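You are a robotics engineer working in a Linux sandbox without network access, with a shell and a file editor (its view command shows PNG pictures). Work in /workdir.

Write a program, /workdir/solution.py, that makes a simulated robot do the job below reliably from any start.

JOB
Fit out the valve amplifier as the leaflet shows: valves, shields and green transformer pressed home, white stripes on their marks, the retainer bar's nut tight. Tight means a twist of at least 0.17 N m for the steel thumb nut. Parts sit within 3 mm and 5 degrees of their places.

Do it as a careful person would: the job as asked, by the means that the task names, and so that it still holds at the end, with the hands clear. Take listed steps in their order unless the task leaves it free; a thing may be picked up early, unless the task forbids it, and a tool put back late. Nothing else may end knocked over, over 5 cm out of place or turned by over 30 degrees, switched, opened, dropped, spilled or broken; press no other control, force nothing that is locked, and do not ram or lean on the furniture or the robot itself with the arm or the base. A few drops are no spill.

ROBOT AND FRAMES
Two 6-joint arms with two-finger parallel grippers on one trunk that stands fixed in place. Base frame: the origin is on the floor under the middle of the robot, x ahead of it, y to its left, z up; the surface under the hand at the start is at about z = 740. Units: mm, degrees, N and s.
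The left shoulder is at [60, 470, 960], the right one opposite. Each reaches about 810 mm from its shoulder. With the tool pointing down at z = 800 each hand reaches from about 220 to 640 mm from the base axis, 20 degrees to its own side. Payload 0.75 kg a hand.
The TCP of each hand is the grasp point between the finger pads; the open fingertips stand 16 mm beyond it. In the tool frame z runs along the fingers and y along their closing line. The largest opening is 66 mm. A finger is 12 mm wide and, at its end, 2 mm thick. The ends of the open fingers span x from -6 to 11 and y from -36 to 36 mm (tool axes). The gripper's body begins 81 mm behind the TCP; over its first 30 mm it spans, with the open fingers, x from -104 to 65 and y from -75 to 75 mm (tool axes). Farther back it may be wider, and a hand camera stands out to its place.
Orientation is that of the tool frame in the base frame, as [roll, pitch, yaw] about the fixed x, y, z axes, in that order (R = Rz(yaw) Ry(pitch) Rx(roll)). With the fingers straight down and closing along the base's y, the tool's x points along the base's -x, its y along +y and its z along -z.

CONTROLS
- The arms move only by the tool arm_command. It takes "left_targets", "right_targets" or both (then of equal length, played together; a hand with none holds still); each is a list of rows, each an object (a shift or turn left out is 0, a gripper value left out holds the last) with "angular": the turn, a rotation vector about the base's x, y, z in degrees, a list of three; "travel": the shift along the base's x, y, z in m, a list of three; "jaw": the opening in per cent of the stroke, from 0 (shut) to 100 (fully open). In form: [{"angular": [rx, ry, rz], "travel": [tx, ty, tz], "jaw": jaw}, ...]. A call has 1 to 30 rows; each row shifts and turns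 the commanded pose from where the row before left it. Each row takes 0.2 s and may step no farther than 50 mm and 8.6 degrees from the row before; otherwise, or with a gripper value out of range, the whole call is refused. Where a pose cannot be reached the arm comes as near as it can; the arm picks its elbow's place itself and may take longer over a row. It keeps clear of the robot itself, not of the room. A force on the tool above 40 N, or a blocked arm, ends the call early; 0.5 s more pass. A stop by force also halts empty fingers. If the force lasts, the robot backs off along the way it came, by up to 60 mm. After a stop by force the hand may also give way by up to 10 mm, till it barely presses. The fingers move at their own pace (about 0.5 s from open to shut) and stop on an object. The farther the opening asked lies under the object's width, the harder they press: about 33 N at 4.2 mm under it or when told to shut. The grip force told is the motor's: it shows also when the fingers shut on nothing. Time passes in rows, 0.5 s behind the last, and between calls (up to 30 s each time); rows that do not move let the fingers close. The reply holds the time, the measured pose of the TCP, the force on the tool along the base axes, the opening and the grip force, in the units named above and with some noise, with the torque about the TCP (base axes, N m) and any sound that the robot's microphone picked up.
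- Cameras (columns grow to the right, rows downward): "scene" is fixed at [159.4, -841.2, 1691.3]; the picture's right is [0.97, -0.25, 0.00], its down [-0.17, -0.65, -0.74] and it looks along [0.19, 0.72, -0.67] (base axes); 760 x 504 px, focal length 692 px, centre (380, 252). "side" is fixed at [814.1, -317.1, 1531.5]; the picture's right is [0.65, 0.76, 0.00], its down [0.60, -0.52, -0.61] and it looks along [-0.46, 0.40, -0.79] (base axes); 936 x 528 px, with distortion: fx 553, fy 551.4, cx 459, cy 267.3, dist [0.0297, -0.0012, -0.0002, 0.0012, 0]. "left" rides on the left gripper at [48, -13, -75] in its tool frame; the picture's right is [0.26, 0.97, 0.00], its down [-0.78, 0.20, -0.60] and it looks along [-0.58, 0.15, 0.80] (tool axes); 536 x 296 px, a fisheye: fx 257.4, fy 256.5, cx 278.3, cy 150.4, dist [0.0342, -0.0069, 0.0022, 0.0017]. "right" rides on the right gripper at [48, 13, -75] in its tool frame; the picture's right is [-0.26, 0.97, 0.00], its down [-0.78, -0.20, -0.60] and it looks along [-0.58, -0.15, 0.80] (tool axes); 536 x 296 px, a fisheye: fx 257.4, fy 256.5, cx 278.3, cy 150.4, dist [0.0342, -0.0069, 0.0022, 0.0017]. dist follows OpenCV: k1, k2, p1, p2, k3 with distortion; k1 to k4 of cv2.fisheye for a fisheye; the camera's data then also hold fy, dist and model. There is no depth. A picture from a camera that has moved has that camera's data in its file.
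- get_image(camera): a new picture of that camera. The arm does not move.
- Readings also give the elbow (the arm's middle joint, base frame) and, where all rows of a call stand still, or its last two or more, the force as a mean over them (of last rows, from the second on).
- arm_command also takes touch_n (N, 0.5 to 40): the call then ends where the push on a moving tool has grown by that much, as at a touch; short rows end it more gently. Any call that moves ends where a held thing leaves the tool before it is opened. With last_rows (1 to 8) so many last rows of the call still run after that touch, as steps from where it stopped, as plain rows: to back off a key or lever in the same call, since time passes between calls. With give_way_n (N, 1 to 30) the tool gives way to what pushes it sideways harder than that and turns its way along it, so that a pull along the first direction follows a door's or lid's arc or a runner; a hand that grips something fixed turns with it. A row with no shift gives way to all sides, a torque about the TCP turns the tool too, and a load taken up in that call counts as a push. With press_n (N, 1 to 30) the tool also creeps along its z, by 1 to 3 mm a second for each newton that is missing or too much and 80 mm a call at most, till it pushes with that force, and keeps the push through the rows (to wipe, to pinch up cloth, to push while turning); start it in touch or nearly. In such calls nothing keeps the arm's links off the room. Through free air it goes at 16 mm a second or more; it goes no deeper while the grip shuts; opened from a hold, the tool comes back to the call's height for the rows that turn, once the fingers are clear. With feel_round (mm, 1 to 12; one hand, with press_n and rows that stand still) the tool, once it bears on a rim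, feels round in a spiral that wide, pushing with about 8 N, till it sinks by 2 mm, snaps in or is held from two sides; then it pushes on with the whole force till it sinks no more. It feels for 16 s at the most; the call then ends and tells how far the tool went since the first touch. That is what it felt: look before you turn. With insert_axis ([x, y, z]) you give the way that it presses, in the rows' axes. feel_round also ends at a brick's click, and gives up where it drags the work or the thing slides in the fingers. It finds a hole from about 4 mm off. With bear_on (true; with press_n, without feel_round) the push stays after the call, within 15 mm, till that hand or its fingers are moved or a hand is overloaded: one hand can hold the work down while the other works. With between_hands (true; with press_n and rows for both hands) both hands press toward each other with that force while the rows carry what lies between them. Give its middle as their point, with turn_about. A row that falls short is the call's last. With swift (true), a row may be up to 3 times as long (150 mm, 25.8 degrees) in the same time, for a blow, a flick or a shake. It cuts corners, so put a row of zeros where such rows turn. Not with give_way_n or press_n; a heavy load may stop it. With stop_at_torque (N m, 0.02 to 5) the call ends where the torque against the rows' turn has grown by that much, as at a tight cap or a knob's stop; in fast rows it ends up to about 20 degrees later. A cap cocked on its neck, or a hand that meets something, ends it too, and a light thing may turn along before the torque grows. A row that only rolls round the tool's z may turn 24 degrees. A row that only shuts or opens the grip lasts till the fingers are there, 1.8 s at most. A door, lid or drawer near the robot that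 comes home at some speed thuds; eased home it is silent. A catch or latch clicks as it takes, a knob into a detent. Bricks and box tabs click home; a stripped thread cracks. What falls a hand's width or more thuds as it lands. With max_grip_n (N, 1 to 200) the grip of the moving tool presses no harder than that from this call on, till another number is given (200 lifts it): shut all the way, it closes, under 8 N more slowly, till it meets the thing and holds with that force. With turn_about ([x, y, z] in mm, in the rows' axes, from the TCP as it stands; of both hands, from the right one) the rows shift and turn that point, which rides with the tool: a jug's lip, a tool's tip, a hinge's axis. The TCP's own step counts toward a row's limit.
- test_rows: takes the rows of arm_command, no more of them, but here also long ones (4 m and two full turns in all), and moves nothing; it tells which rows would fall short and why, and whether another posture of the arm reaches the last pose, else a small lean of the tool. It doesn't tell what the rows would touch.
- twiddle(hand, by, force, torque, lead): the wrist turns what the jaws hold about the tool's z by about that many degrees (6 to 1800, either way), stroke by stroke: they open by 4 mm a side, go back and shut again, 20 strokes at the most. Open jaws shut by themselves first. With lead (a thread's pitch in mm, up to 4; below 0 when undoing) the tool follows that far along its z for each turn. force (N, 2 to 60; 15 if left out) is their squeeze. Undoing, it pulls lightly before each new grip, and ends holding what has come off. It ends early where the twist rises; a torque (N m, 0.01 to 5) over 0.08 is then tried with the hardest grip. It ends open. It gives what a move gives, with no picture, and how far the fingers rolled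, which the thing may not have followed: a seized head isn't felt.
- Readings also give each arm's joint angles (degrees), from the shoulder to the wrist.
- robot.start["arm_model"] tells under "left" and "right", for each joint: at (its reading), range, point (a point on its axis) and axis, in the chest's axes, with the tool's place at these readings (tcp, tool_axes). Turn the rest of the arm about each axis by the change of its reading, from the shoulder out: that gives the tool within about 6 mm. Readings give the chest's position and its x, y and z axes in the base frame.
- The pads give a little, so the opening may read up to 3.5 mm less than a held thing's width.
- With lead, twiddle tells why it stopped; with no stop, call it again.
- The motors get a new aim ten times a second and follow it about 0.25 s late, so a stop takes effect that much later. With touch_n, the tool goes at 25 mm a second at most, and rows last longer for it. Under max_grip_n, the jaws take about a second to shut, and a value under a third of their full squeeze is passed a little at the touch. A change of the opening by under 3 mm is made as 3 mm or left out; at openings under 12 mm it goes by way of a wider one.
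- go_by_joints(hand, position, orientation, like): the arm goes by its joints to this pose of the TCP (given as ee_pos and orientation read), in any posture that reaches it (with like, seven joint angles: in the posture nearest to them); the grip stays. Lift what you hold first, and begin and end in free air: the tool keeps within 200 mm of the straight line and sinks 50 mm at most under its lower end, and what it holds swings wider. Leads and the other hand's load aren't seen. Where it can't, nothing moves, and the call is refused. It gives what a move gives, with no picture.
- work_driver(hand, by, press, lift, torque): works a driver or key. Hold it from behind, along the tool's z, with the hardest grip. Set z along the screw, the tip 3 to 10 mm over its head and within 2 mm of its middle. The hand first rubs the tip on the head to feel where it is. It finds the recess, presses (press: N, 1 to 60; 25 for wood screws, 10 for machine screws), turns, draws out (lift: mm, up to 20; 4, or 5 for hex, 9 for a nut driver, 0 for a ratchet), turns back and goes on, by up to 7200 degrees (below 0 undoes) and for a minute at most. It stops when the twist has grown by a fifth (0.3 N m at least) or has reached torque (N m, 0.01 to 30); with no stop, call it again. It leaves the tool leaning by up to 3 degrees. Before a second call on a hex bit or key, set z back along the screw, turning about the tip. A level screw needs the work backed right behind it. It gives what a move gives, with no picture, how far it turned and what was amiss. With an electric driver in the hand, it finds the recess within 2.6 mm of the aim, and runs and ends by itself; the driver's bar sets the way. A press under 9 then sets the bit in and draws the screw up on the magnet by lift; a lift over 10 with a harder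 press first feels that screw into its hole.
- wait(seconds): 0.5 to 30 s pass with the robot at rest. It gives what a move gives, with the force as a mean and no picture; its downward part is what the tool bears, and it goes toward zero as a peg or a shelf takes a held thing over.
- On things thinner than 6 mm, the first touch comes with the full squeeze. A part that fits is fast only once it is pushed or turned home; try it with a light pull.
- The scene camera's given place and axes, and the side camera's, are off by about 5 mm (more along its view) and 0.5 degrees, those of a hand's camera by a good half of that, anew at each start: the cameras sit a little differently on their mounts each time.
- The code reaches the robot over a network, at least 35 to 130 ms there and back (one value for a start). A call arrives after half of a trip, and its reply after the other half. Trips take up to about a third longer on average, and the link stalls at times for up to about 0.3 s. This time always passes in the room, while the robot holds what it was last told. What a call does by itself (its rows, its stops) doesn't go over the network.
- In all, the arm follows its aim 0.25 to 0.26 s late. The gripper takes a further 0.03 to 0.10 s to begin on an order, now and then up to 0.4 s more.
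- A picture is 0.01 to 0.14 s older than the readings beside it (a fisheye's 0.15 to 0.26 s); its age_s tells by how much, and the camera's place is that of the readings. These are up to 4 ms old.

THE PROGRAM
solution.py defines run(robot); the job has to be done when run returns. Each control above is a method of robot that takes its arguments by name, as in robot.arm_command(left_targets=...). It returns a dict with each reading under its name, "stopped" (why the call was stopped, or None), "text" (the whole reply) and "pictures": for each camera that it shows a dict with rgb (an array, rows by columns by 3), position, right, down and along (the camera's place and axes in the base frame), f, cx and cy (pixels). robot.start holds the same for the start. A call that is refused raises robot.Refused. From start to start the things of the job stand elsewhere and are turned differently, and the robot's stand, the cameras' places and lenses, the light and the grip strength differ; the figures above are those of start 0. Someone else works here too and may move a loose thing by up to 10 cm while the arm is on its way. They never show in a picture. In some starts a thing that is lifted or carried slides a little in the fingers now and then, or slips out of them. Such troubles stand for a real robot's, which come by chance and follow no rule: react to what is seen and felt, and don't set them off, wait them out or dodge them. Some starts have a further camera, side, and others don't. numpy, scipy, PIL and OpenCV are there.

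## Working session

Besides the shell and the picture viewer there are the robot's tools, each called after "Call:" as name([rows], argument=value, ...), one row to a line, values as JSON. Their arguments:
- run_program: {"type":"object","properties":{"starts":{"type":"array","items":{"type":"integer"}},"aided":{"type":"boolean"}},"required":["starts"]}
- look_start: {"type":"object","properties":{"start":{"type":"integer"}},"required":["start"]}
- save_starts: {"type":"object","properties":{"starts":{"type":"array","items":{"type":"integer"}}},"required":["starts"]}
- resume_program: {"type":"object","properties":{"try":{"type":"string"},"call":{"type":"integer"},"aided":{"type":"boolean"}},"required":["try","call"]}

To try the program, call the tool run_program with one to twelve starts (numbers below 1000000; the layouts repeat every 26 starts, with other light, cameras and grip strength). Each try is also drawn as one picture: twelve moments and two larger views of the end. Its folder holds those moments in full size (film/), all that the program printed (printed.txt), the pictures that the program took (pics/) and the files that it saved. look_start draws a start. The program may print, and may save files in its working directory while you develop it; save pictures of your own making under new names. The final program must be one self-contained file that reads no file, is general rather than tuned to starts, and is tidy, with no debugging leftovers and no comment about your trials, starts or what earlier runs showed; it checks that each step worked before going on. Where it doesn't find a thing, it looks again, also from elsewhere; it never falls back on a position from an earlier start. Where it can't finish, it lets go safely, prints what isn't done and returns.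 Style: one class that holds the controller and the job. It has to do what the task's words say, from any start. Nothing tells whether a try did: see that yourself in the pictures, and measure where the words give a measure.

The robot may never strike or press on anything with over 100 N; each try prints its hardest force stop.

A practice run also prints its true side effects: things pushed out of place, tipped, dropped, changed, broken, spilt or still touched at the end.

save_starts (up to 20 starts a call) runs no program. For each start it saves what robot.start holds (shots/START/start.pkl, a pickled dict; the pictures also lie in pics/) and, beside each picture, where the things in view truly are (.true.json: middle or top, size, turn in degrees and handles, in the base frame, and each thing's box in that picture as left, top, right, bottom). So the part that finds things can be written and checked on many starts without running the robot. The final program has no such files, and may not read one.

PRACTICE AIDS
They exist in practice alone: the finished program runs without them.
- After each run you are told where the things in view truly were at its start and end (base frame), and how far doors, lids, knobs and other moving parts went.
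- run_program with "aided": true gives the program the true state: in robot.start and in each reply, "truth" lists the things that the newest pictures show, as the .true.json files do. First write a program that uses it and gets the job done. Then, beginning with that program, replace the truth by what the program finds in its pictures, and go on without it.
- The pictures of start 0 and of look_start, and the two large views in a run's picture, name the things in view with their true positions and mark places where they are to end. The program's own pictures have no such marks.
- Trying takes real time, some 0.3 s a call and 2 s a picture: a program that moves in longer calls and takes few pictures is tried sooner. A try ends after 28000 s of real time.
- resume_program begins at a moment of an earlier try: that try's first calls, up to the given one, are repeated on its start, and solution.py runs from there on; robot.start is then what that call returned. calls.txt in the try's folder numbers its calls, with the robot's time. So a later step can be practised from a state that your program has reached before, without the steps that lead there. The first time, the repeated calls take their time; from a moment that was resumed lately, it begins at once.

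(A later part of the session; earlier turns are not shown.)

```bash
cd /workdir; cat src/50_plan.py src/60_grasp.py
```

```text
    # ---------------------------------------------------------------- keeping clear

    @staticmethod
    def finger_cloud(gap):
        """Points on the outline of both fingers in the tool frame."""
        points = []
        for z in (16, 11, 5, -2, -10, -19, -28, -37, -46, -56, -66):
            x0, x1, y0, y1 = (np.interp(-z, -FINGER_SECTIONS[:, 0], column) for column in FINGER_SECTIONS.T[1:])
            points += [(x, gap / 2 + y, z) for x in np.linspace(x0, x1, int((x1 - x0) / 11) + 2) for y in (y0, y1)]
        return np.vstack([points, np.array(points) * (1, -1, 1)])

    @staticmethod
    def body_cloud():
        """Points on the faces of the hand's body in the tool frame."""
        points = []
        for box in HAND_BOXES:
            low, high = np.array(box[::2], float), np.array(box[1::2], float)
            grid = np.stack(np.meshgrid(*(np.linspace(a, b, int((b - a) / 21) + 2) for a, b in zip(low, high))), -1).reshape(-1, 3)
            points.append(grid[np.any((grid == low) | (grid == high), axis=1)])
        return np.vstack(points)

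    def solids(self, *without):
        """All that stands on the bench, as rows for `distance`."""
        rows = [part.solid for part in self.parts if not any(part is other for other in without)]
        return np.vstack([self.amp_solids(), *self.fixtures, *rows])

    def room(self, points, solids):
        """Free room round each point: to the solids, the bench, the beam before it and the leaflets behind it."""
        behind = (self.back + 0.4 * (points[..., 2] - TABLE) - points[..., 0]) / 1.08
        beam = np.maximum(points[..., 0] - BEAM_FRONT, points[..., 2] - BEAM_TOP)
        room = np.minimum(np.minimum(points[..., 2] - TABLE + 6.0, np.minimum(behind, beam)), np.minimum(self.beside(points), 40.0))
        low = points[..., 2] < solids[:, 6].max() + 40.0
        if low.any():
            spots = points[low]
            gaps = np.maximum(np.maximum(spots[:, :2].min(0) - solids[:, :2], solids[:, :2] - spots[:, :2].max(0)), 0.0)
            near = np.linalg.norm(gaps, axis=1) - np.hypot(solids[:, 3], solids[:, 4]) - solids[:, 5] < 40.0
            room[low] = np.minimum(room[low], self.distance(spots, solids[near]))
        return room

    def clearance(self, arm, places, axes, gap, solids, load=None):
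        """Least free room of the fingers, a load, the hand and the forearm at each of these poses."""
        fingers = self.finger_cloud(gap)
        cloud = np.vstack([fingers, np.zeros((0, 3)) if load is None else load, self.body])
        margins = np.where(np.arange(len(cloud)) < len(cloud) - len(self.body), 0.0, 6.0)
        room = self.room((places[..., None, :] + cloud @ np.swapaxes(axes, -1, -2)).astype(np.float32), solids) - margins
        wrist = places - axes[..., 2] * HAND
        forearm = wrist[..., None, :] + unit(arm.shoulder + 330.0 * UP - wrist)[..., None, :] * np.array([[20.0], [50.0], [85.0]])
        return np.minimum(room.min(-1), self.room(forearm - 32.0 * UP, solids).min(-1) - 15.0)

    def path_clearance(self, arm, path):
        """Clearance along a path of joint angles, with what the hand holds."""
        path = np.array([arm.joints, *path])
        fine = [a + (b - a) * share for a, b in zip(path, path[1:]) for share in (0.34, 0.67, 1.0)]
        places, axes = (np.array(column) for column in zip(*(self.tool_pose(arm, joints) for joints in [path[0], *fine])))
        return self.clearance(arm, places, axes, arm.gap, self.solids(arm.holds), arm.holds and arm.holds.cloud)

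    def raised(self, arm, joints, height, stretch=580.0):
        """The same attitude with the tool no lower than this, drawn toward the shoulder as far as the reach asks."""
        place, axes = self.tool_pose(arm, joints)
        place = place + UP * max(height - place[2], 0.0)
        stretch = max(stretch, self.inverse(arm, *self.tool_pose(arm, joints))[1] + 0.5)
        while self.inverse(arm, place, axes)[1] > stretch:
            place = place + 2.0 * unit((arm.shoulder - place) * (1, 1, 0))
        return place, axes

    def travel(self, arm, goal, rest=0):
        """Goes to these joint angles by the lowest way that keeps clear."""
        for other in self.arms.values():
            if other is not arm and -other.sign * self.tool_pose(other)[0][1] < 400.0:
                self.retire(other)
        best = (-np.inf, None)
        for height in (0.0, 860.0, 900.0, 935.0, 970.0, 1010.0, 1050.0):
            rise = self.straight(arm, *self.raised(arm, arm.joints, height), 30.0)
            fall = self.straight(arm, *self.raised(arm, goal, height), 30.0, goal)[::-1] + [goal]
            path = rise + self.swing(arm, fall[0], rise[-1]) + fall[1:]
            path = [joints for before, joints in zip([arm.joints] + path, path) if np.abs(joints - before).max() > 1e-3] or [goal]
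            room = self.path_clearance(arm, path)
            steps = np.arange(len(room))
            wanted = np.minimum(np.minimum(room[0] - 1.0 + 0.6 * steps, room[-1] - 1.0 + 0.6 * steps[::-1]), 16.0)
            best = max(best, (np.min(room - wanted), path), key=lambda entry: entry[0])
            if best[0] >= 0.0:
                break
        if best[0] < -10.0:
            raise Trouble(f"the {arm.side} arm finds no free way")
        self.follow(arm, best[1], rest=rest)

    def retire(self, arm):
        self.move(arm, *self.raised(arm, arm.joints, 1000.0), 35.0)
        self.park(arm)

    # ---------------------------------------------------------------- choosing grips

    @staticmethod
    def solid_of(kind, foot, frame):
        shape = SHAPES[kind]
        middle = foot + frame[:, 2] * shape.height / 2
        if kind == "bar":
            return np.array([*middle[:2], bearing(frame[:, 0]), BAR_HALF, shape.radius, 0.0, middle[2] + 4 + BAR_HALF * abs(frame[2, 0])])
        slant = np.hypot(*frame[:2, 2])
        top = middle[2] + abs(frame[2, 2]) * shape.height / 2 + slant * shape.radius
        return np.array([*middle[:2], bearing(frame[:, 2]), slant * max(shape.height - 1.4 * shape.radius, 0.0) / 2, 0.0, shape.radius, top])

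    @staticmethod
    def cloud_of(kind):
        """Points on a part's surface in its own frame."""
        shape = SHAPES[kind]
        if kind == "bar":
            return np.array([(x, y, 0.0) for x in np.linspace(-BAR_HALF, BAR_HALF, 9) for y in (-shape.radius, 0.0, shape.radius)])
        return np.vstack([shape.radius * compass(np.arange(0.0, 360.0, 45.0)) + z * UP for z in np.linspace(0.0, shape.height, 5)])

    def rate(self, arm, kind, foot, frame, places, axes, solids):
        """How well tool poses suit for holding a part where it stands: mm of free room, less some drawbacks."""
        joints, stretch = self.inverse(arm, places, axes)
        stretch = np.maximum(stretch, self.inverse(arm, places + 60.0 * UP, axes)[1] - 4.0)
        usable = (stretch < 599.0) & (joints[..., 4] > 9.0) & (axes[..., 2, 2] < -0.2) & (np.abs(axes[..., 2, 1]) < 0.7)
        joints = joints - arm.error[:6]
        usable &= np.all((joints > JOINT_LOW) & (joints < JOINT_HIGH), axis=-1)
        merit, gap = np.full(usable.shape, -99.0), 2.0 * SHAPES[kind].radius + OPENING
        if usable.any():
            room = self.clearance(arm, places[usable], axes[usable], gap, solids)
            body, fingers = (places[usable][:, None] + cloud @ np.swapaxes(axes[usable], -1, -2) for cloud in (self.body, self.finger_cloud(gap)))
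            room = np.minimum(room, self.distance(body, [self.solid_of(kind, foot, frame)]).min(-1) - 3.0)
            room = np.minimum(room, 3.0 * self.distance(fingers, self.amp_solids()[2:4]).min(-1) - 8.0)
            merit[usable] = np.minimum(room, 9.0 + 0.1 * room)
        merit -= 0.1 * np.maximum(stretch - 570.0, 0.0) + 0.3 * np.maximum(joints[..., 1] - 62.0, 0.0) + 0.1 * np.maximum(28.0 - joints[..., 4], 0.0)
        return merit - 0.01 * np.maximum(np.abs(joints[..., 5]) - 90.0, 0.0) - 6.0 * np.abs(axes[..., 2, 1])

    def grip_tables(self, kind, foot, frame, solids, depth=None):
        """For each arm the tool poses round a part, by grip, lean and turn, and how well each one suits."""
        shape = SHAPES[kind]
        turned = frame @ spin(2, np.arange(0.0, 360.0, 180.0 if kind == "bar" else TURN_STEP))
        spots = np.array([(along, 0.0, height) for along, height in shape.grips])
        axes = np.broadcast_to(turned @ attitude(0.0, LEANS)[:, None], (len(spots), len(LEANS), len(turned), 3, 3))
        places = foot + np.einsum("tij,gj->gti", turned, spots)[:, None] - axes @ (PAD[0], 0.0, depth or shape.depth)
        unseen = np.maximum((spots[:, 2:] - 5.0) * np.sin(np.radians(LEANS)) - 34.0, 0.0)
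        drawback = (np.interp(LEANS, (-90.0, -60.0, -5.0, 15.0, 40.0, 75.0), (3.0, 4.0, 0.4, 0.0, 0.5, 2.6)) + 0.12 * unseen + 0.5 * np.arange(len(spots))[:, None])[..., None]
        return [Record(arm=arm, places=places, axes=axes, merit=self.rate(arm, kind, foot, frame, places, axes, solids) - drawback)
                for arm in self.arms.values()]

    @staticmethod
    def lies(part):
        return part.frame[2, 2] < 0.7

    def depth_for(self, part):
        """How far along the fingers a part is taken: a thin one that lies needs the very tips."""
        return 10.5 if part.kind == "small" and self.lies(part) else SHAPES[part.kind].depth

    def tables_of(self, part, solids=None):
        """The grips on a part where it is; those that were tried in vain count less."""
        tables = self.grip_tables(part.kind, part.foot, part.frame, self.solids(part) if solids is None else solids, self.depth_for(part))
        for table in tables:
            for arm, axes in part.tried:
                table.merit -= 2.0 * (arm is table.arm) * (np.sum(table.axes * axes, axis=(-1, -2)) > 2.8)
        return tables

    @staticmethod
    def with_leeway(merit, turn=90.0):
        """The merit of poses from which the hand also has to go this far round the part."""
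        near, far = (ndimage.minimum_filter1d(np.maximum(merit, floor), size, mode="wrap") for floor, size in ((-6.0, 5), (0.0, 11)))
        return merit - np.clip(np.abs(turn) / 25.0, 0.3, 1.0) * np.maximum(merit - 0.75 * near - 0.25 * far - 1.0, 0.0)

    def best_move(self, part, sources, targets, doubt=None):
        """The best grip with which one hand can both take a part and put it; one that is then turned has a `doubt` about its stripe."""
        moves, turns = [], np.arange(0.0, 360.0, TURN_STEP)
        turns = np.abs(wrap(turns[:, None] - turns)) * (part.kind in STRIPES)
        for source, target in zip(sources, targets):
            taking, putting = source.merit[..., None], target.merit[..., None, :]
            putting = putting if doubt is None else self.with_leeway(putting, turns + doubt)
            merit = 0.9 * np.minimum(taking, putting) + 0.1 * np.maximum(taking, putting) - (0.0 if doubt is None else 0.012 * turns)
            index = np.unravel_index(merit.argmax(), merit.shape)
            moves.append(Record(part=part, merit=merit[index], arm=source.arm, place=source.places[index[:3]], axes=source.axes[index[:3]], aside=None))
        return max(moves, key=lambda move: move.merit)

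    def grip_in_place(self, part):
        tables = self.tables_of(part)
        for table in tables if part.kind in TURNED else ():
            table.merit = self.with_leeway(table.merit, part.doubt + 10.0)
        return self.best_move(part, tables, tables)

    def free_spots(self, part, count, shunned=()):
        """Some places on the bench, apart from each other, that are clear and easy to reach."""
        cells = self.grid(np.arange(self.front + 35.0, 560.0, 10.0), self.middle + np.arange(-190.0, 191.0, 10.0), TABLE).reshape(-1, 3)
        size = BAR_HALF if part.kind == "bar" else SHAPES[part.kind].radius
        room = np.minimum(self.distance(cells + 5.0 * UP, [*self.solids(), *shunned]), self.beside(cells + 12.0 * UP)) - size
        far = np.max([np.linalg.norm((cells - arm.shoulder)[:, :2], axis=1) for arm in self.arms.values()], axis=0)
        score, spots = np.where(room > 14.0, np.minimum(room, 45.0) - 0.12 * np.maximum(far - 560.0, 0.0), -np.inf), []
        while len(spots) < count and np.isfinite(score.max()):
            spots.append(cells[score.argmax()])
            score[np.linalg.norm(cells - spots[-1], axis=1) < 70.0] = -np.inf
        return spots

    def resting_poses(self, kind, spot, lying=False):
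        """The ways in which a part can stand or lie on a spot of the bench; a stripe had best point as it will at home."""
        if lying:
            frames = spin(2, np.arange(0.0, 360.0, 45.0)) @ spin(1, 90.0)
            return [(spot + SHAPES[kind].radius * UP - SHAPES[kind].height / 2 * frame[:, 2], frame) for frame in frames]
        return [(spot, frame) for frame in self.home_pose(kind, POST)[1] @ spin(2, np.arange(0.0, 180.0 if kind == "bar" else 1.0, 30.0))]

    def move_aside(self, part, sources, targets=None, more=(), shunned=()):
        """The best move of a part to a free spot from which it can go on; one that cannot be stood up yet is laid down better."""
        solids, depth, best = np.vstack([self.solids(part), *more]), self.depth_for(part), Record(part=part, merit=-99.0, aside=None)
        spots, upright = self.free_spots(part, 6, shunned), []
        for lying in (False, True):
            if lying and (best.merit > 2.0 or not self.lies(part)):
                break
            across = np.where(np.abs(np.abs(LEANS) - 90.0) < 12.0, 0.5, -99.0)[:, None]
            goals = [Record(merit=np.maximum(np.max([table.merit for table in tables], axis=0), across)) for tables in zip(*upright)] if lying else targets
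            for pose in (pose for spot in spots for pose in self.resting_poses(part.kind, spot, lying)):
                arrivals = self.grip_tables(part.kind, *pose, solids, depth)
                tables = self.grip_tables(part.kind, *pose, solids) if self.lies(part) and not lying else arrivals
                move = self.best_move(part, sources, arrivals)
                onward = self.best_move(part, tables, goals or tables, TURNED.get(part.kind) if targets and not lying else None).merit
                move.merit, move.aside = 0.9 * min(move.merit, onward) + 0.1 * max(move.merit, onward) - lying, pose
                best = max(best, move, key=lambda move: move.merit)
                upright += [] if lying else [arrivals]
        return best

    def home_pose(self, kind, spot, amp=None):
        """Foot and axes of a part at home, its stripe along the first axis."""
        amp = amp or self.amp
        return self.on_amp(*spot, SHAPES[kind].home, amp), amp[1] @ spin(2, -90.0 * (kind in STRIPES))

    def home_solid(self, kind, spot):
        return self.solid_of(kind, *self.home_pose(kind, spot))

    def in_order(self, steps, before=()):
        """Sorts steps so that each leaves the hands room for the later ones."""
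        def ease(step):
            solids = np.vstack([self.amp_solids(), *(self.home_solid(*other) for other in [*before, *steps] if other != step)])
            merits = [table.merit for table in self.grip_tables(step[0], *self.home_pose(*step), solids)]
            return max((self.with_leeway(merit) if step[0] in TURNED else merit).max() for merit in merits)

        steps, order = list(steps), []
        while steps:
            order.insert(0, max(steps, key=ease))
            steps.remove(order[0])
        return order

    def loose(self, kind=None):
        return [part for part in self.parts if part.seat is None and kind in (None, part.kind)]

    def move_toward(self, part, spot, sources):
        """The best move of a part to its place, or to a spot on the way where it gets a better grip."""
        pose, solids = self.home_pose(part.kind, spot), self.solids(part)
        move = self.best_move(part, sources, self.grip_tables(part.kind, *pose, solids, self.depth_for(part)), part.doubt if part.kind in TURNED else None)
        if move.merit < 5.0 and part.moves < 4:
            aside = self.move_aside(part, sources, self.grip_tables(part.kind, *pose, solids))
            move = aside if aside.merit > move.merit + 1.5 else move
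        return move

    def make_room(self, move, plan, seen=()):
        """A move, or first that of a loose part that is in its way; `plan` gives the move from a part's grips."""
        part = move.part
        others = [other for other in self.loose() if not any(other is known for known in (part, *seen))]
        blockers = [other for other in others if np.hypot(*(other.foot - part.foot)[:2]) < 15.0 and other.foot[2] > part.foot[2] + 5.0]
        shunned, least = [], -99.0
        if not blockers and move.merit < 2.0:
            free = plan(self.tables_of(part, self.solids(part, *others)))
            if free.merit > move.merit + 1.5:
                hand = free.place + np.vstack([self.finger_cloud(2.0 * SHAPES[part.kind].radius + OPENING), self.body]) @ free.axes.T
                blockers, least = [other for other in self.by_distance(hand, others, 14.0) if other.moves < 3], max(move.merit, -6.0)
                shunned = [(*(free.place - 70.0 * free.axes[:, 2])[:2], 0.0, 0.0, 0.0, 75.0, DECK)]
        for other in blockers:
            def away(sources, other=other):
                return self.move_aside(other, sources, shunned=shunned)

            first = away(self.tables_of(other))
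            first = first if seen else self.make_room(first, away, [part])
            if first.merit > least:
                return first
        return move

    def rescue(self, part, filled):
        """The move aside of a part that would be hard to get at once a place is filled, if that helps."""
        fixed = self.solids(*self.loose())
        later = max(table.merit.max() for table in self.tables_of(part, np.vstack([fixed, filled])))
        if later > 4.0 or later > max(table.merit.max() for table in self.tables_of(part, fixed)) - 0.3:
            return None

        def away(sources):
            return self.move_aside(part, sources, more=[filled])

        move = self.make_room(away(self.tables_of(part)), away)
        return move if move.merit > max(later - 2.0, -6.0) else None

    def next_move(self, kind, spot):
        """What to carry next toward filling a place: the part itself, or something that has to be set aside first."""
        for part in self.parts:
            if part.kind == kind and part.seat == spot:
                shield = self.cover_of(part)
                return self.move_aside(shield, self.tables_of(shield)) if shield else self.grip_in_place(part)
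        if not self.loose(kind):
            raise Trouble("it is not to be seen")
        options = [self.move_toward(part, spot, self.tables_of(part)) for part in self.loose(kind)]
        best = max(options, key=lambda move: min(move.merit, 6.0) + 0.01 * move.part.foot[0] - 1.5 * bool(move.aside) - 0.7 * move.part.misses)
        move = self.make_room(best, lambda sources: self.move_toward(best.part, spot, sources))
        others = [part for part in self.loose() if part is not move.part and part.moves < 2 and not move.aside]
        return next(filter(None, (self.rescue(part, self.home_solid(kind, spot)) for part in others)), move)
```

```bash
cd /workdir; cat src/70_handle.py
```

```text
    # ---------------------------------------------------------------- taking, holding and letting go

    def put_at(self, part, foot, frame):
        part.foot, part.frame, part.solid = foot, frame, self.solid_of(part.kind, foot, frame)

    @staticmethod
    def hand_for(part, foot, frame):
        """The tool pose that puts a held part at this pose."""
        axes = frame @ part.inside[1].T
        return foot - axes @ part.inside[0], axes

    def held_pose(self, arm, inside=None):
        place, axes = self.tool_pose(arm)
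        foot, frame = inside or arm.holds.inside
        return place + axes @ foot, axes @ frame

    def hold_as(self, arm, foot, frame):
        """Notes where the held part is in the hand."""
        part, (place, axes) = arm.holds, self.tool_pose(arm)
        part.inside = ((foot - place) @ axes, axes.T @ frame)
        part.cloud = part.inside[0] + self.cloud_of(part.kind) @ part.inside[1].T

    def past_load(self, view):
        """The view with the held part blanked out."""
        mask = self.open_area(view)
        if view.arm.holds:
            corners = self.project(view, view.arm.holds.cloud, self.mounted(view.arm, view.mount))
            hull = cv2.convexHull(np.rint(np.clip(corners, -2000, 2000)).astype(np.int32))
            cv2.polylines(cv2.fillConvexPoly(mask, hull, 0.0), [hull], True, 0.0, 9)
        return Record(**{**vars(view), "layers": {**view.layers, "open": mask}})

    def best_view(self, arm, places, axes, worth, points, solids):
        """Of some tool poses, the clear one that shows most of these points and is worth most besides."""
        view, camera = self.past_load(Record(**{**vars(arm.view), "gap": arm.gap})), self.mounted(arm)
        seen = self.sample(cv2.erode(view.layers["open"], np.ones((13, 13)), borderValue=0), self.project(view, (points - places[:, None]) @ axes, camera))
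        joints, stretch = self.inverse(arm, places, axes)
        worth = worth - 9.0 * ((stretch > 599.0) | (joints[:, 4] < 9.0) | np.any((joints < JOINT_LOW) | (joints > JOINT_HIGH), axis=1))
        best = np.argsort(-np.minimum(seen.mean(1), 0.95) - worth)[:1500]
        eyes = np.repeat(places[best] + axes[best] @ camera[0], len(points), axis=0)
        seen[best] *= self.in_sight(eyes, np.tile(points, (len(best), 1)), solids).reshape(len(best), -1)
        score = np.minimum(seen.mean(1), 0.95) + worth
        best = best[np.argsort(-score[best])[:200]]
        room = self.clearance(arm, places[best], axes[best], arm.gap, self.solids(arm.holds), arm.holds and arm.holds.cloud)
        score = score[best] - 0.05 * np.maximum(10.0 - room, 0.0) - 2.0 * (room < 3.0)
        best = best[score.argmax()]
        return Record(arm=arm, score=score.max(), joints=self.joints_for(arm, places[best], axes[best]))

    def vantage(self, arm, place, axes, points, solids, aside=0.0):
        """Joint angles near a tool pose, and no lower, from which the camera sees most of these points; `aside` asks for a view from the side."""
        ways = np.meshgrid(np.arange(-30.0, 151.0, 15.0), np.arange(-60.0, 61.0, 20.0), np.arange(0.0, 61.0, 20.0), np.arange(0.0, 37.0, 12.0))
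        ways = np.stack(ways, -1).reshape(-1, 4)
        places, axes = place + ways[:, :3] @ spin(2, bearing(axes[:, 1]) + 90.0).T, axes @ spin(1, ways[:, 3])
        worth = aside * np.abs(ways[:, 1]) / (90.0 + np.abs(ways[:, 0])) - np.linalg.norm(ways * (1, 1, 1, 2.5), axis=1) / 500.0
        return self.best_view(arm, places, axes, worth, points, solids).joints

    def lookout(self, part):
        """The best view, for either free hand, of the side of a part on which its stripe is thought to be."""
        ways = np.meshgrid(np.arange(-75.0, 76.0, 15.0), np.arange(33.0, 70.0, 9.0), (130.0, 165.0, 200.0), np.arange(0.0, 360.0, 22.5), np.arange(-15.0, 61.0, 15.0))
        turn, rise, far, heading, lean = (way.ravel() for way in ways)
        stripe, solids, views = np.outer(STRIPES[part.kind][0][1], UP) + (17.0, 0.0, 0.0), self.solids(part), []
        points = part.foot + np.vstack([stripe, stripe, rings((24.0, 30.0), (24.0, 60.0))[::8], rings((45.0, 12.0))[::8]]) @ part.frame.T
        eyes, axes = part.foot + 35.0 * UP + far[:, None] * (part.frame @ spin(2, turn) @ spin(1, -rise))[..., 0], attitude(heading, lean)
        worth = 0.5 * np.cos(np.radians(turn)) - far / 700.0 - np.abs(lean - 20.0) / 600.0 - rise / 300.0
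        for arm in (arm for arm in self.arms.values() if not arm.holds):
            places = eyes - axes @ self.mounted(arm)[0]
            cramped = self.room(np.stack([eyes, places, places - 110.0 * axes[..., 2], places - HAND * axes[..., 2]]), self.solids()).min(0) < 22.0
            views.append(self.best_view(arm, places, axes, worth - cramped - np.linalg.norm(eyes - self.spot(arm), axis=1) / 3000.0, points, solids))
        return max(views, key=lambda view: view.score)

    def confirm(self, part, views, steps):
        """Corrects the pose of a loose part by close views; tells whether it shows there."""
        solids, lying, depth = self.solids(part), self.lies(part), 2.0 if len(views) > 1 else 0.5
        level = SHAPES[part.kind].radius - TELLTALES[part.kind][0] * part.frame[2, 2] if lying else 12.0 * (part.foot[2] > TABLE + 6.0)
        spread = (4, 4, depth, 2, 2, 6) if lying else (5, 5, depth, 0.5, 0.5, 5 if part.kind == "bar" else 0.01)
        fit = self.refine(views, part.kind, np.append(part.foot[:2], TABLE + level), part.frame, 1.5, steps, spread, solids[solids[:, 6] > TABLE + 20.0], part.sense)
        part.score = fit.score
        if part.score > 0.45:
            part.sense = fit.sense
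            self.put_at(part, fit.foot, fit.frame)
        return part.score > 0.45

    def forget(self, part, place):
        self.parts = [other for other in self.parts if other is not part]
        self.lost.append(place)

    def locate(self, part, views):
        """Corrects the pose of a part that is about to be taken; a seated one goes with the amplifier."""
        axis = part.frame[:, 2]
        if part.seat:
            self.sight_again(views)
            amp = views[0].arm.amp
            self.put_at(part, np.append(self.on_amp(*part.seat, DECK, amp)[:2], part.foot[2]), amp[1] @ spin(2, bearing(amp[1].T @ part.frame[:, 0])))
        elif not self.confirm(part, views, 5 if len(views) == 1 else 3) and len(views) == 1:
            self.forget(part, part.foot)
            raise Trouble(f"a {NAMES[part.kind]} is not where it was")
        elif axis @ part.frame[:, 2] < 0.0:
            raise Trouble(f"a {NAMES[part.kind]} lies the other way round")

    def take(self, move):
        """Finds a part again from close by and grips it."""
        part, arm, move.part.merit = move.part, move.arm, move.merit
        part.inside = part.planned = ((part.foot - move.place) @ move.axes, move.axes.T @ part.frame)
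        self.set_jaw(arm, self.opening_for(arm, part, move.place, move.axes), 1)
        points = part.foot + self.cloud_of(part.kind) @ part.frame.T
        self.travel(arm, self.vantage(arm, np.append(move.place[:2], part.solid[6] + 28.0), move.axes, points, self.solids(part), 0.3), rest=2)
        views, arm.amp = [self.look(arm)], self.amp
        self.locate(part, views)
        self.reach_for(arm, part)
        views.append(self.look(arm))
        self.locate(part, views)
        self.read_stripe(part, views)
        self.clasp(arm, part)
        self.pops = []

    def lift(self, arm):
        """Lifts the held part off whatever it stands on or in."""
        part = arm.holds
        height = self.tool_pose(arm)[0][2] + (70.0 if part.seat and part.kind == "shield" else 35.0)
        part.seat = None
        self.move(arm, *self.raised(arm, arm.joints, height, 602.0), 10.0, rest=1)
        part.home, part.others, self.pops = None, None, []
        self.inspect(arm)

    def reach_for(self, arm, part):
        """Brings the open fingers down on both sides of a part."""
        pad = np.array([PAD[0], 0.0, self.depth_for(part)])
        place, axes = self.hand_for(part, part.foot, part.frame)
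        above = self.raised(arm, self.joints_for(arm, place, axes), part.solid[6] + 28.0, 602.0)[0]
        self.travel(arm, self.joints_for(arm, above, axes), rest=1)
        self.settle(arm, pad, above + axes @ pad, 2.0, 8.0)
        if not self.lower(arm, pad, place + axes @ pad, axes):
            raise Trouble(f"the fingers met something over a {NAMES[part.kind]}")
        self.settle(arm, pad, place + axes @ pad, 1.5, 2.5)

    def clasp(self, arm, part):
        """Shuts the fingers on a part, which they bring into the middle and square to themselves."""
        place, axes = self.hand_for(part, part.foot, part.frame)
        self.settle(arm, PAD, place + axes @ PAD)
        self.set_jaw(arm, 0.0)
        if abs(arm.gap - 2.0 * SHAPES[part.kind].radius + 1.0) > 3.5:
            if arm.gap < 5.0 and not part.seat:
                self.forget(part, part.foot)
            self.set_jaw(arm, 2.0 * SHAPES[part.kind].radius + OPENING + 3.0)
            raise Trouble(f"the fingers did not close on the {NAMES[part.kind]}")
        place, axes = self.tool_pose(arm)
        across = axes[:, 1] @ part.frame * ((0, 1, 0) if part.kind == "bar" else (1, 1, 0))
        turn = twist(np.degrees(np.cross(part.frame @ unit(across), axes[:, 1])))
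        foot = place + turn @ (part.foot - place)
        arm.holds = part
        self.hold_as(arm, foot - ((foot - place) @ axes[:, 1]) * axes[:, 1], turn @ part.frame)
        part.gripped, part.doubt = part.inside, np.hypot(part.doubt, 1.0)

    def inspect(self, arm, carried=True):
        """Looks at the held part and corrects how it sits in the fingers, also after a slip."""
        part, view = arm.holds, self.look(arm)
        if arm.gap < 2.0 * SHAPES[part.kind].radius - 9.0:
            arm.holds = None
            self.forget(part, view.tool[0])
            raise Trouble(f"the {NAMES[part.kind]} slipped out of the fingers")
        foot, frame = self.held_pose(arm, part.gripped)
        basis = np.column_stack([np.cross(view.tool[1][:, 1], frame[:, 2]), view.tool[1][:, 1], frame[:, 2]])
        pad = view.tool[0] + view.tool[1] @ PAD
        spread = (1.0, 1.0, 1.5, 1.5, 3.0, 1.5) if part.kind == "bar" else (0.5, 1.5, 1.5, 1.5, 0.3, 0.01)
        fit = self.fit([view], part.kind, foot, frame, spread, (5, 3, 2), (pad - foot) @ frame, None, basis)
        if carried:
            slips = np.stack(np.meshgrid(np.arange(-6.0, 6.1, 1.5), np.arange(-15.0, 6.1, 1.5), np.arange(-18.0, 18.1, 3.0)), -1).reshape(-1, 3)
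            turns = basis @ spin(1, slips[:, 2]) @ basis.T
            feet, frames = pad + turns @ (foot - pad) + slips[:, :2] @ basis[:, ::2].T, turns @ frame
            size = np.linalg.norm(slips * (4.0, 1.0, 0.5 if part.kind == "bar" else 2.5), axis=1)
            best = np.argmax(self.match([view], part.kind, feet, frames, 1.5, ()) - 0.008 * size)
            slid = self.fit([view], part.kind, feet[best], frames[best], spread, (5, 3, 2), (pad - foot) @ frame, None, basis)
            if slid.share > max(fit.share + 0.125, 0.5) and slid.score > fit.score + 0.2:
                self.hold_as(arm, slid.foot, slid.frame)
                part.gripped, fit = part.inside, slid
        if fit.share > 0.4:
            self.hold_as(arm, fit.foot, fit.frame)
        self.put_at(part, *self.held_pose(arm))
        return view

    def read_stripe(self, part, views):
        """Turns a keyed part's first axis toward its stripe as the views show it, or else toward the side that was seen least."""
        if part.kind not in STRIPES:
            return
        total, weight = self.stripe_signs(views, part.kind, part.foot, part.frame, self.solids(part))
        score = ndimage.gaussian_filter1d(total / (weight + 0.5), 2.0, mode="wrap")
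        near = score.argmax() + np.arange(-10, 11)
        part.looked = part.looked + ndimage.minimum_filter1d(weight, 21, mode="wrap")
        if score.max() > 0.04 and weight[near % 360].min() > 0.3:
            angle = wrap(np.average(near, weights=np.maximum(score[near % 360] - 0.5 * score.max(), 0.0)))
            eye = (views[-1].place - part.foot) @ part.frame
            doubt = np.hypot(0.9, 5.0 * np.sin(np.radians(bearing(eye) - angle))) + 3.0 * (len(views) > 2)
            if abs(angle) < 12.0:
                angle, doubt = angle / (1.0 + (doubt / part.doubt) ** 2), min(doubt, part.doubt)
            elif part.doubt < FAIR and part.looked[0] < 0.3:
                return
            part.looked, part.doubt = np.zeros(360), doubt
        elif part.doubt >= GUESS or part.doubt > SURE and part.looked[0] > 1.5:
            angle = np.argmax(ndimage.gaussian_filter1d(np.exp(-2.0 * part.looked), 30.0, mode="wrap"))
            part.looked, part.doubt = np.roll(part.looked, -angle), GUESS
        else:
            return
        turn = spin(2, angle)
        part.frame = part.frame @ turn
        part.inside, part.gripped = ((foot, frame @ turn) for foot, frame in (part.inside, part.gripped))

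    def view_stripe(self, part):
        """Reads the stripe of a standing part with a free hand, if one can get a view of it; gives the hand."""
        view = self.lookout(part)
        arm, arm.amp = view.arm, self.amp
        if view.score > 0.0:
            self.travel(arm, view.joints, rest=3)
            views = [self.look(arm)]
            self.locate(part, views)
            if part.seat:
                fit = self.fit(views, part.kind, part.foot, part.frame, (2.0, 2.0, 1.5, 1.0, 1.0, 0.01), (4, 2, 2), TELLTALES[part.kind][0], self.solids(part))
                self.put_at(part, fit.foot, fit.frame)
            self.read_stripe(part, views)
        return arm

    def seek_stripe(self, part):
        """Looks for the stripe of a keyed part from up to three sides, as long as that tells anything new."""
        for _ in range(3):
            before = part.frame
            if part.doubt < SURE or self.lies(part):
                return
            self.view_stripe(part)
            if part.frame[:, 0] @ before[:, 0] > 0.95:
                return

    def best_turn(self, arm, foot, frame, free=True):
        """Axes for the held part at a place that suit the hand: any turn of `frame`, the nearer the better for a stripe."""
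        part = arm.holds
        turns = np.arange(-180.0, 180.0, 180.0 if part.kind == "bar" else TURN_STEP)
        frames = frame @ spin(2, turns)
        places, axes = self.hand_for(part, foot, frames)
        merit = self.rate(arm, part.kind, foot, frame, places, axes, self.solids(part))
        if part.kind in TURNED and not free:
            merit = self.with_leeway(merit, np.abs(turns) + part.doubt)
        if part.kind in STRIPES:
            merit = merit - 0.012 * np.abs(turns)
        return frames[merit.argmax()], merit.max()

    def opening_for(self, arm, part, place, axes):
        """How wide the fingers may open round a part at this tool pose."""
        gaps, solids = np.minimum(2.0 * SHAPES[part.kind].radius + np.arange(8.0, 25.0, 2.0), STROKE), self.solids(part)
        rooms = [self.room(place + self.finger_cloud(gap) @ axes.T, solids).min() for gap in gaps]
        return gaps[np.argmax(np.minimum(rooms, (gaps - gaps[0]) / 2.0 + 4.0) + 0.01 * gaps)]

    def release(self, arm):
        """Opens the fingers without a jerk and lifts them clear of the part."""
        part = arm.holds
        self.relax(arm, 0.8)
        self.set_jaw(arm, self.opening_for(arm, part, *self.tool_pose(arm)), 2)
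        arm.holds = None
        self.rise(arm, part.solid[6] + 30.0)

    def rise(self, arm, height):
        self.move(arm, *self.raised(arm, arm.joints, height, 602.0), 10.0)

    def set_down(self, arm, spot, frame):
        """Puts the held part on the bench."""
        part = arm.holds
        unread = part.kind in STRIPES and part.doubt > FAIR and frame[2, 2] > 0.7
        frame = self.best_turn(arm, spot, spin(2, 180.0) if unread else frame)[0]
        self.travel(arm, self.joints_for(arm, *self.hand_for(part, spot + 22.0 * UP, frame)), rest=2)
        self.inspect(arm)
        self.move(arm, *self.hand_for(part, spot + 7.0 * UP, frame), 6.0, rest=2)
        if self.touch_down(arm, part.inside[0], spot - 12.0 * UP) > 20.5:
            self.fixtures.append(np.array([*spot[:2], 0.0, 0.0, 0.0, 10.0, TABLE + 5.0]))
            self.lost.append(spot)
            raise self.held_up(arm)
        foot = self.held_pose(arm)[0]
        self.put_at(part, np.append(foot[:2], np.clip(foot[2], spot[2] - 3.0, spot[2] + 3.0)), frame)
        part.moves, part.tried, part.doubt = part.moves + 1, [], np.hypot(part.doubt, 2.0)
        self.release(arm)

    def put_away(self, arm):
        """Puts the held part on the free spot that suits the hand best."""
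        part = arm.holds
        poses = [pose for spot in self.free_spots(part, 8) for lying in {False, self.lies(part)} for pose in self.resting_poses(part.kind, spot, lying)]
        if not poses:
            raise Trouble("there is no free spot on the bench")
        self.set_down(arm, *max(poses, key=lambda pose: self.best_turn(arm, *pose)[1] + 6.0 * pose[1][2, 2]))
```

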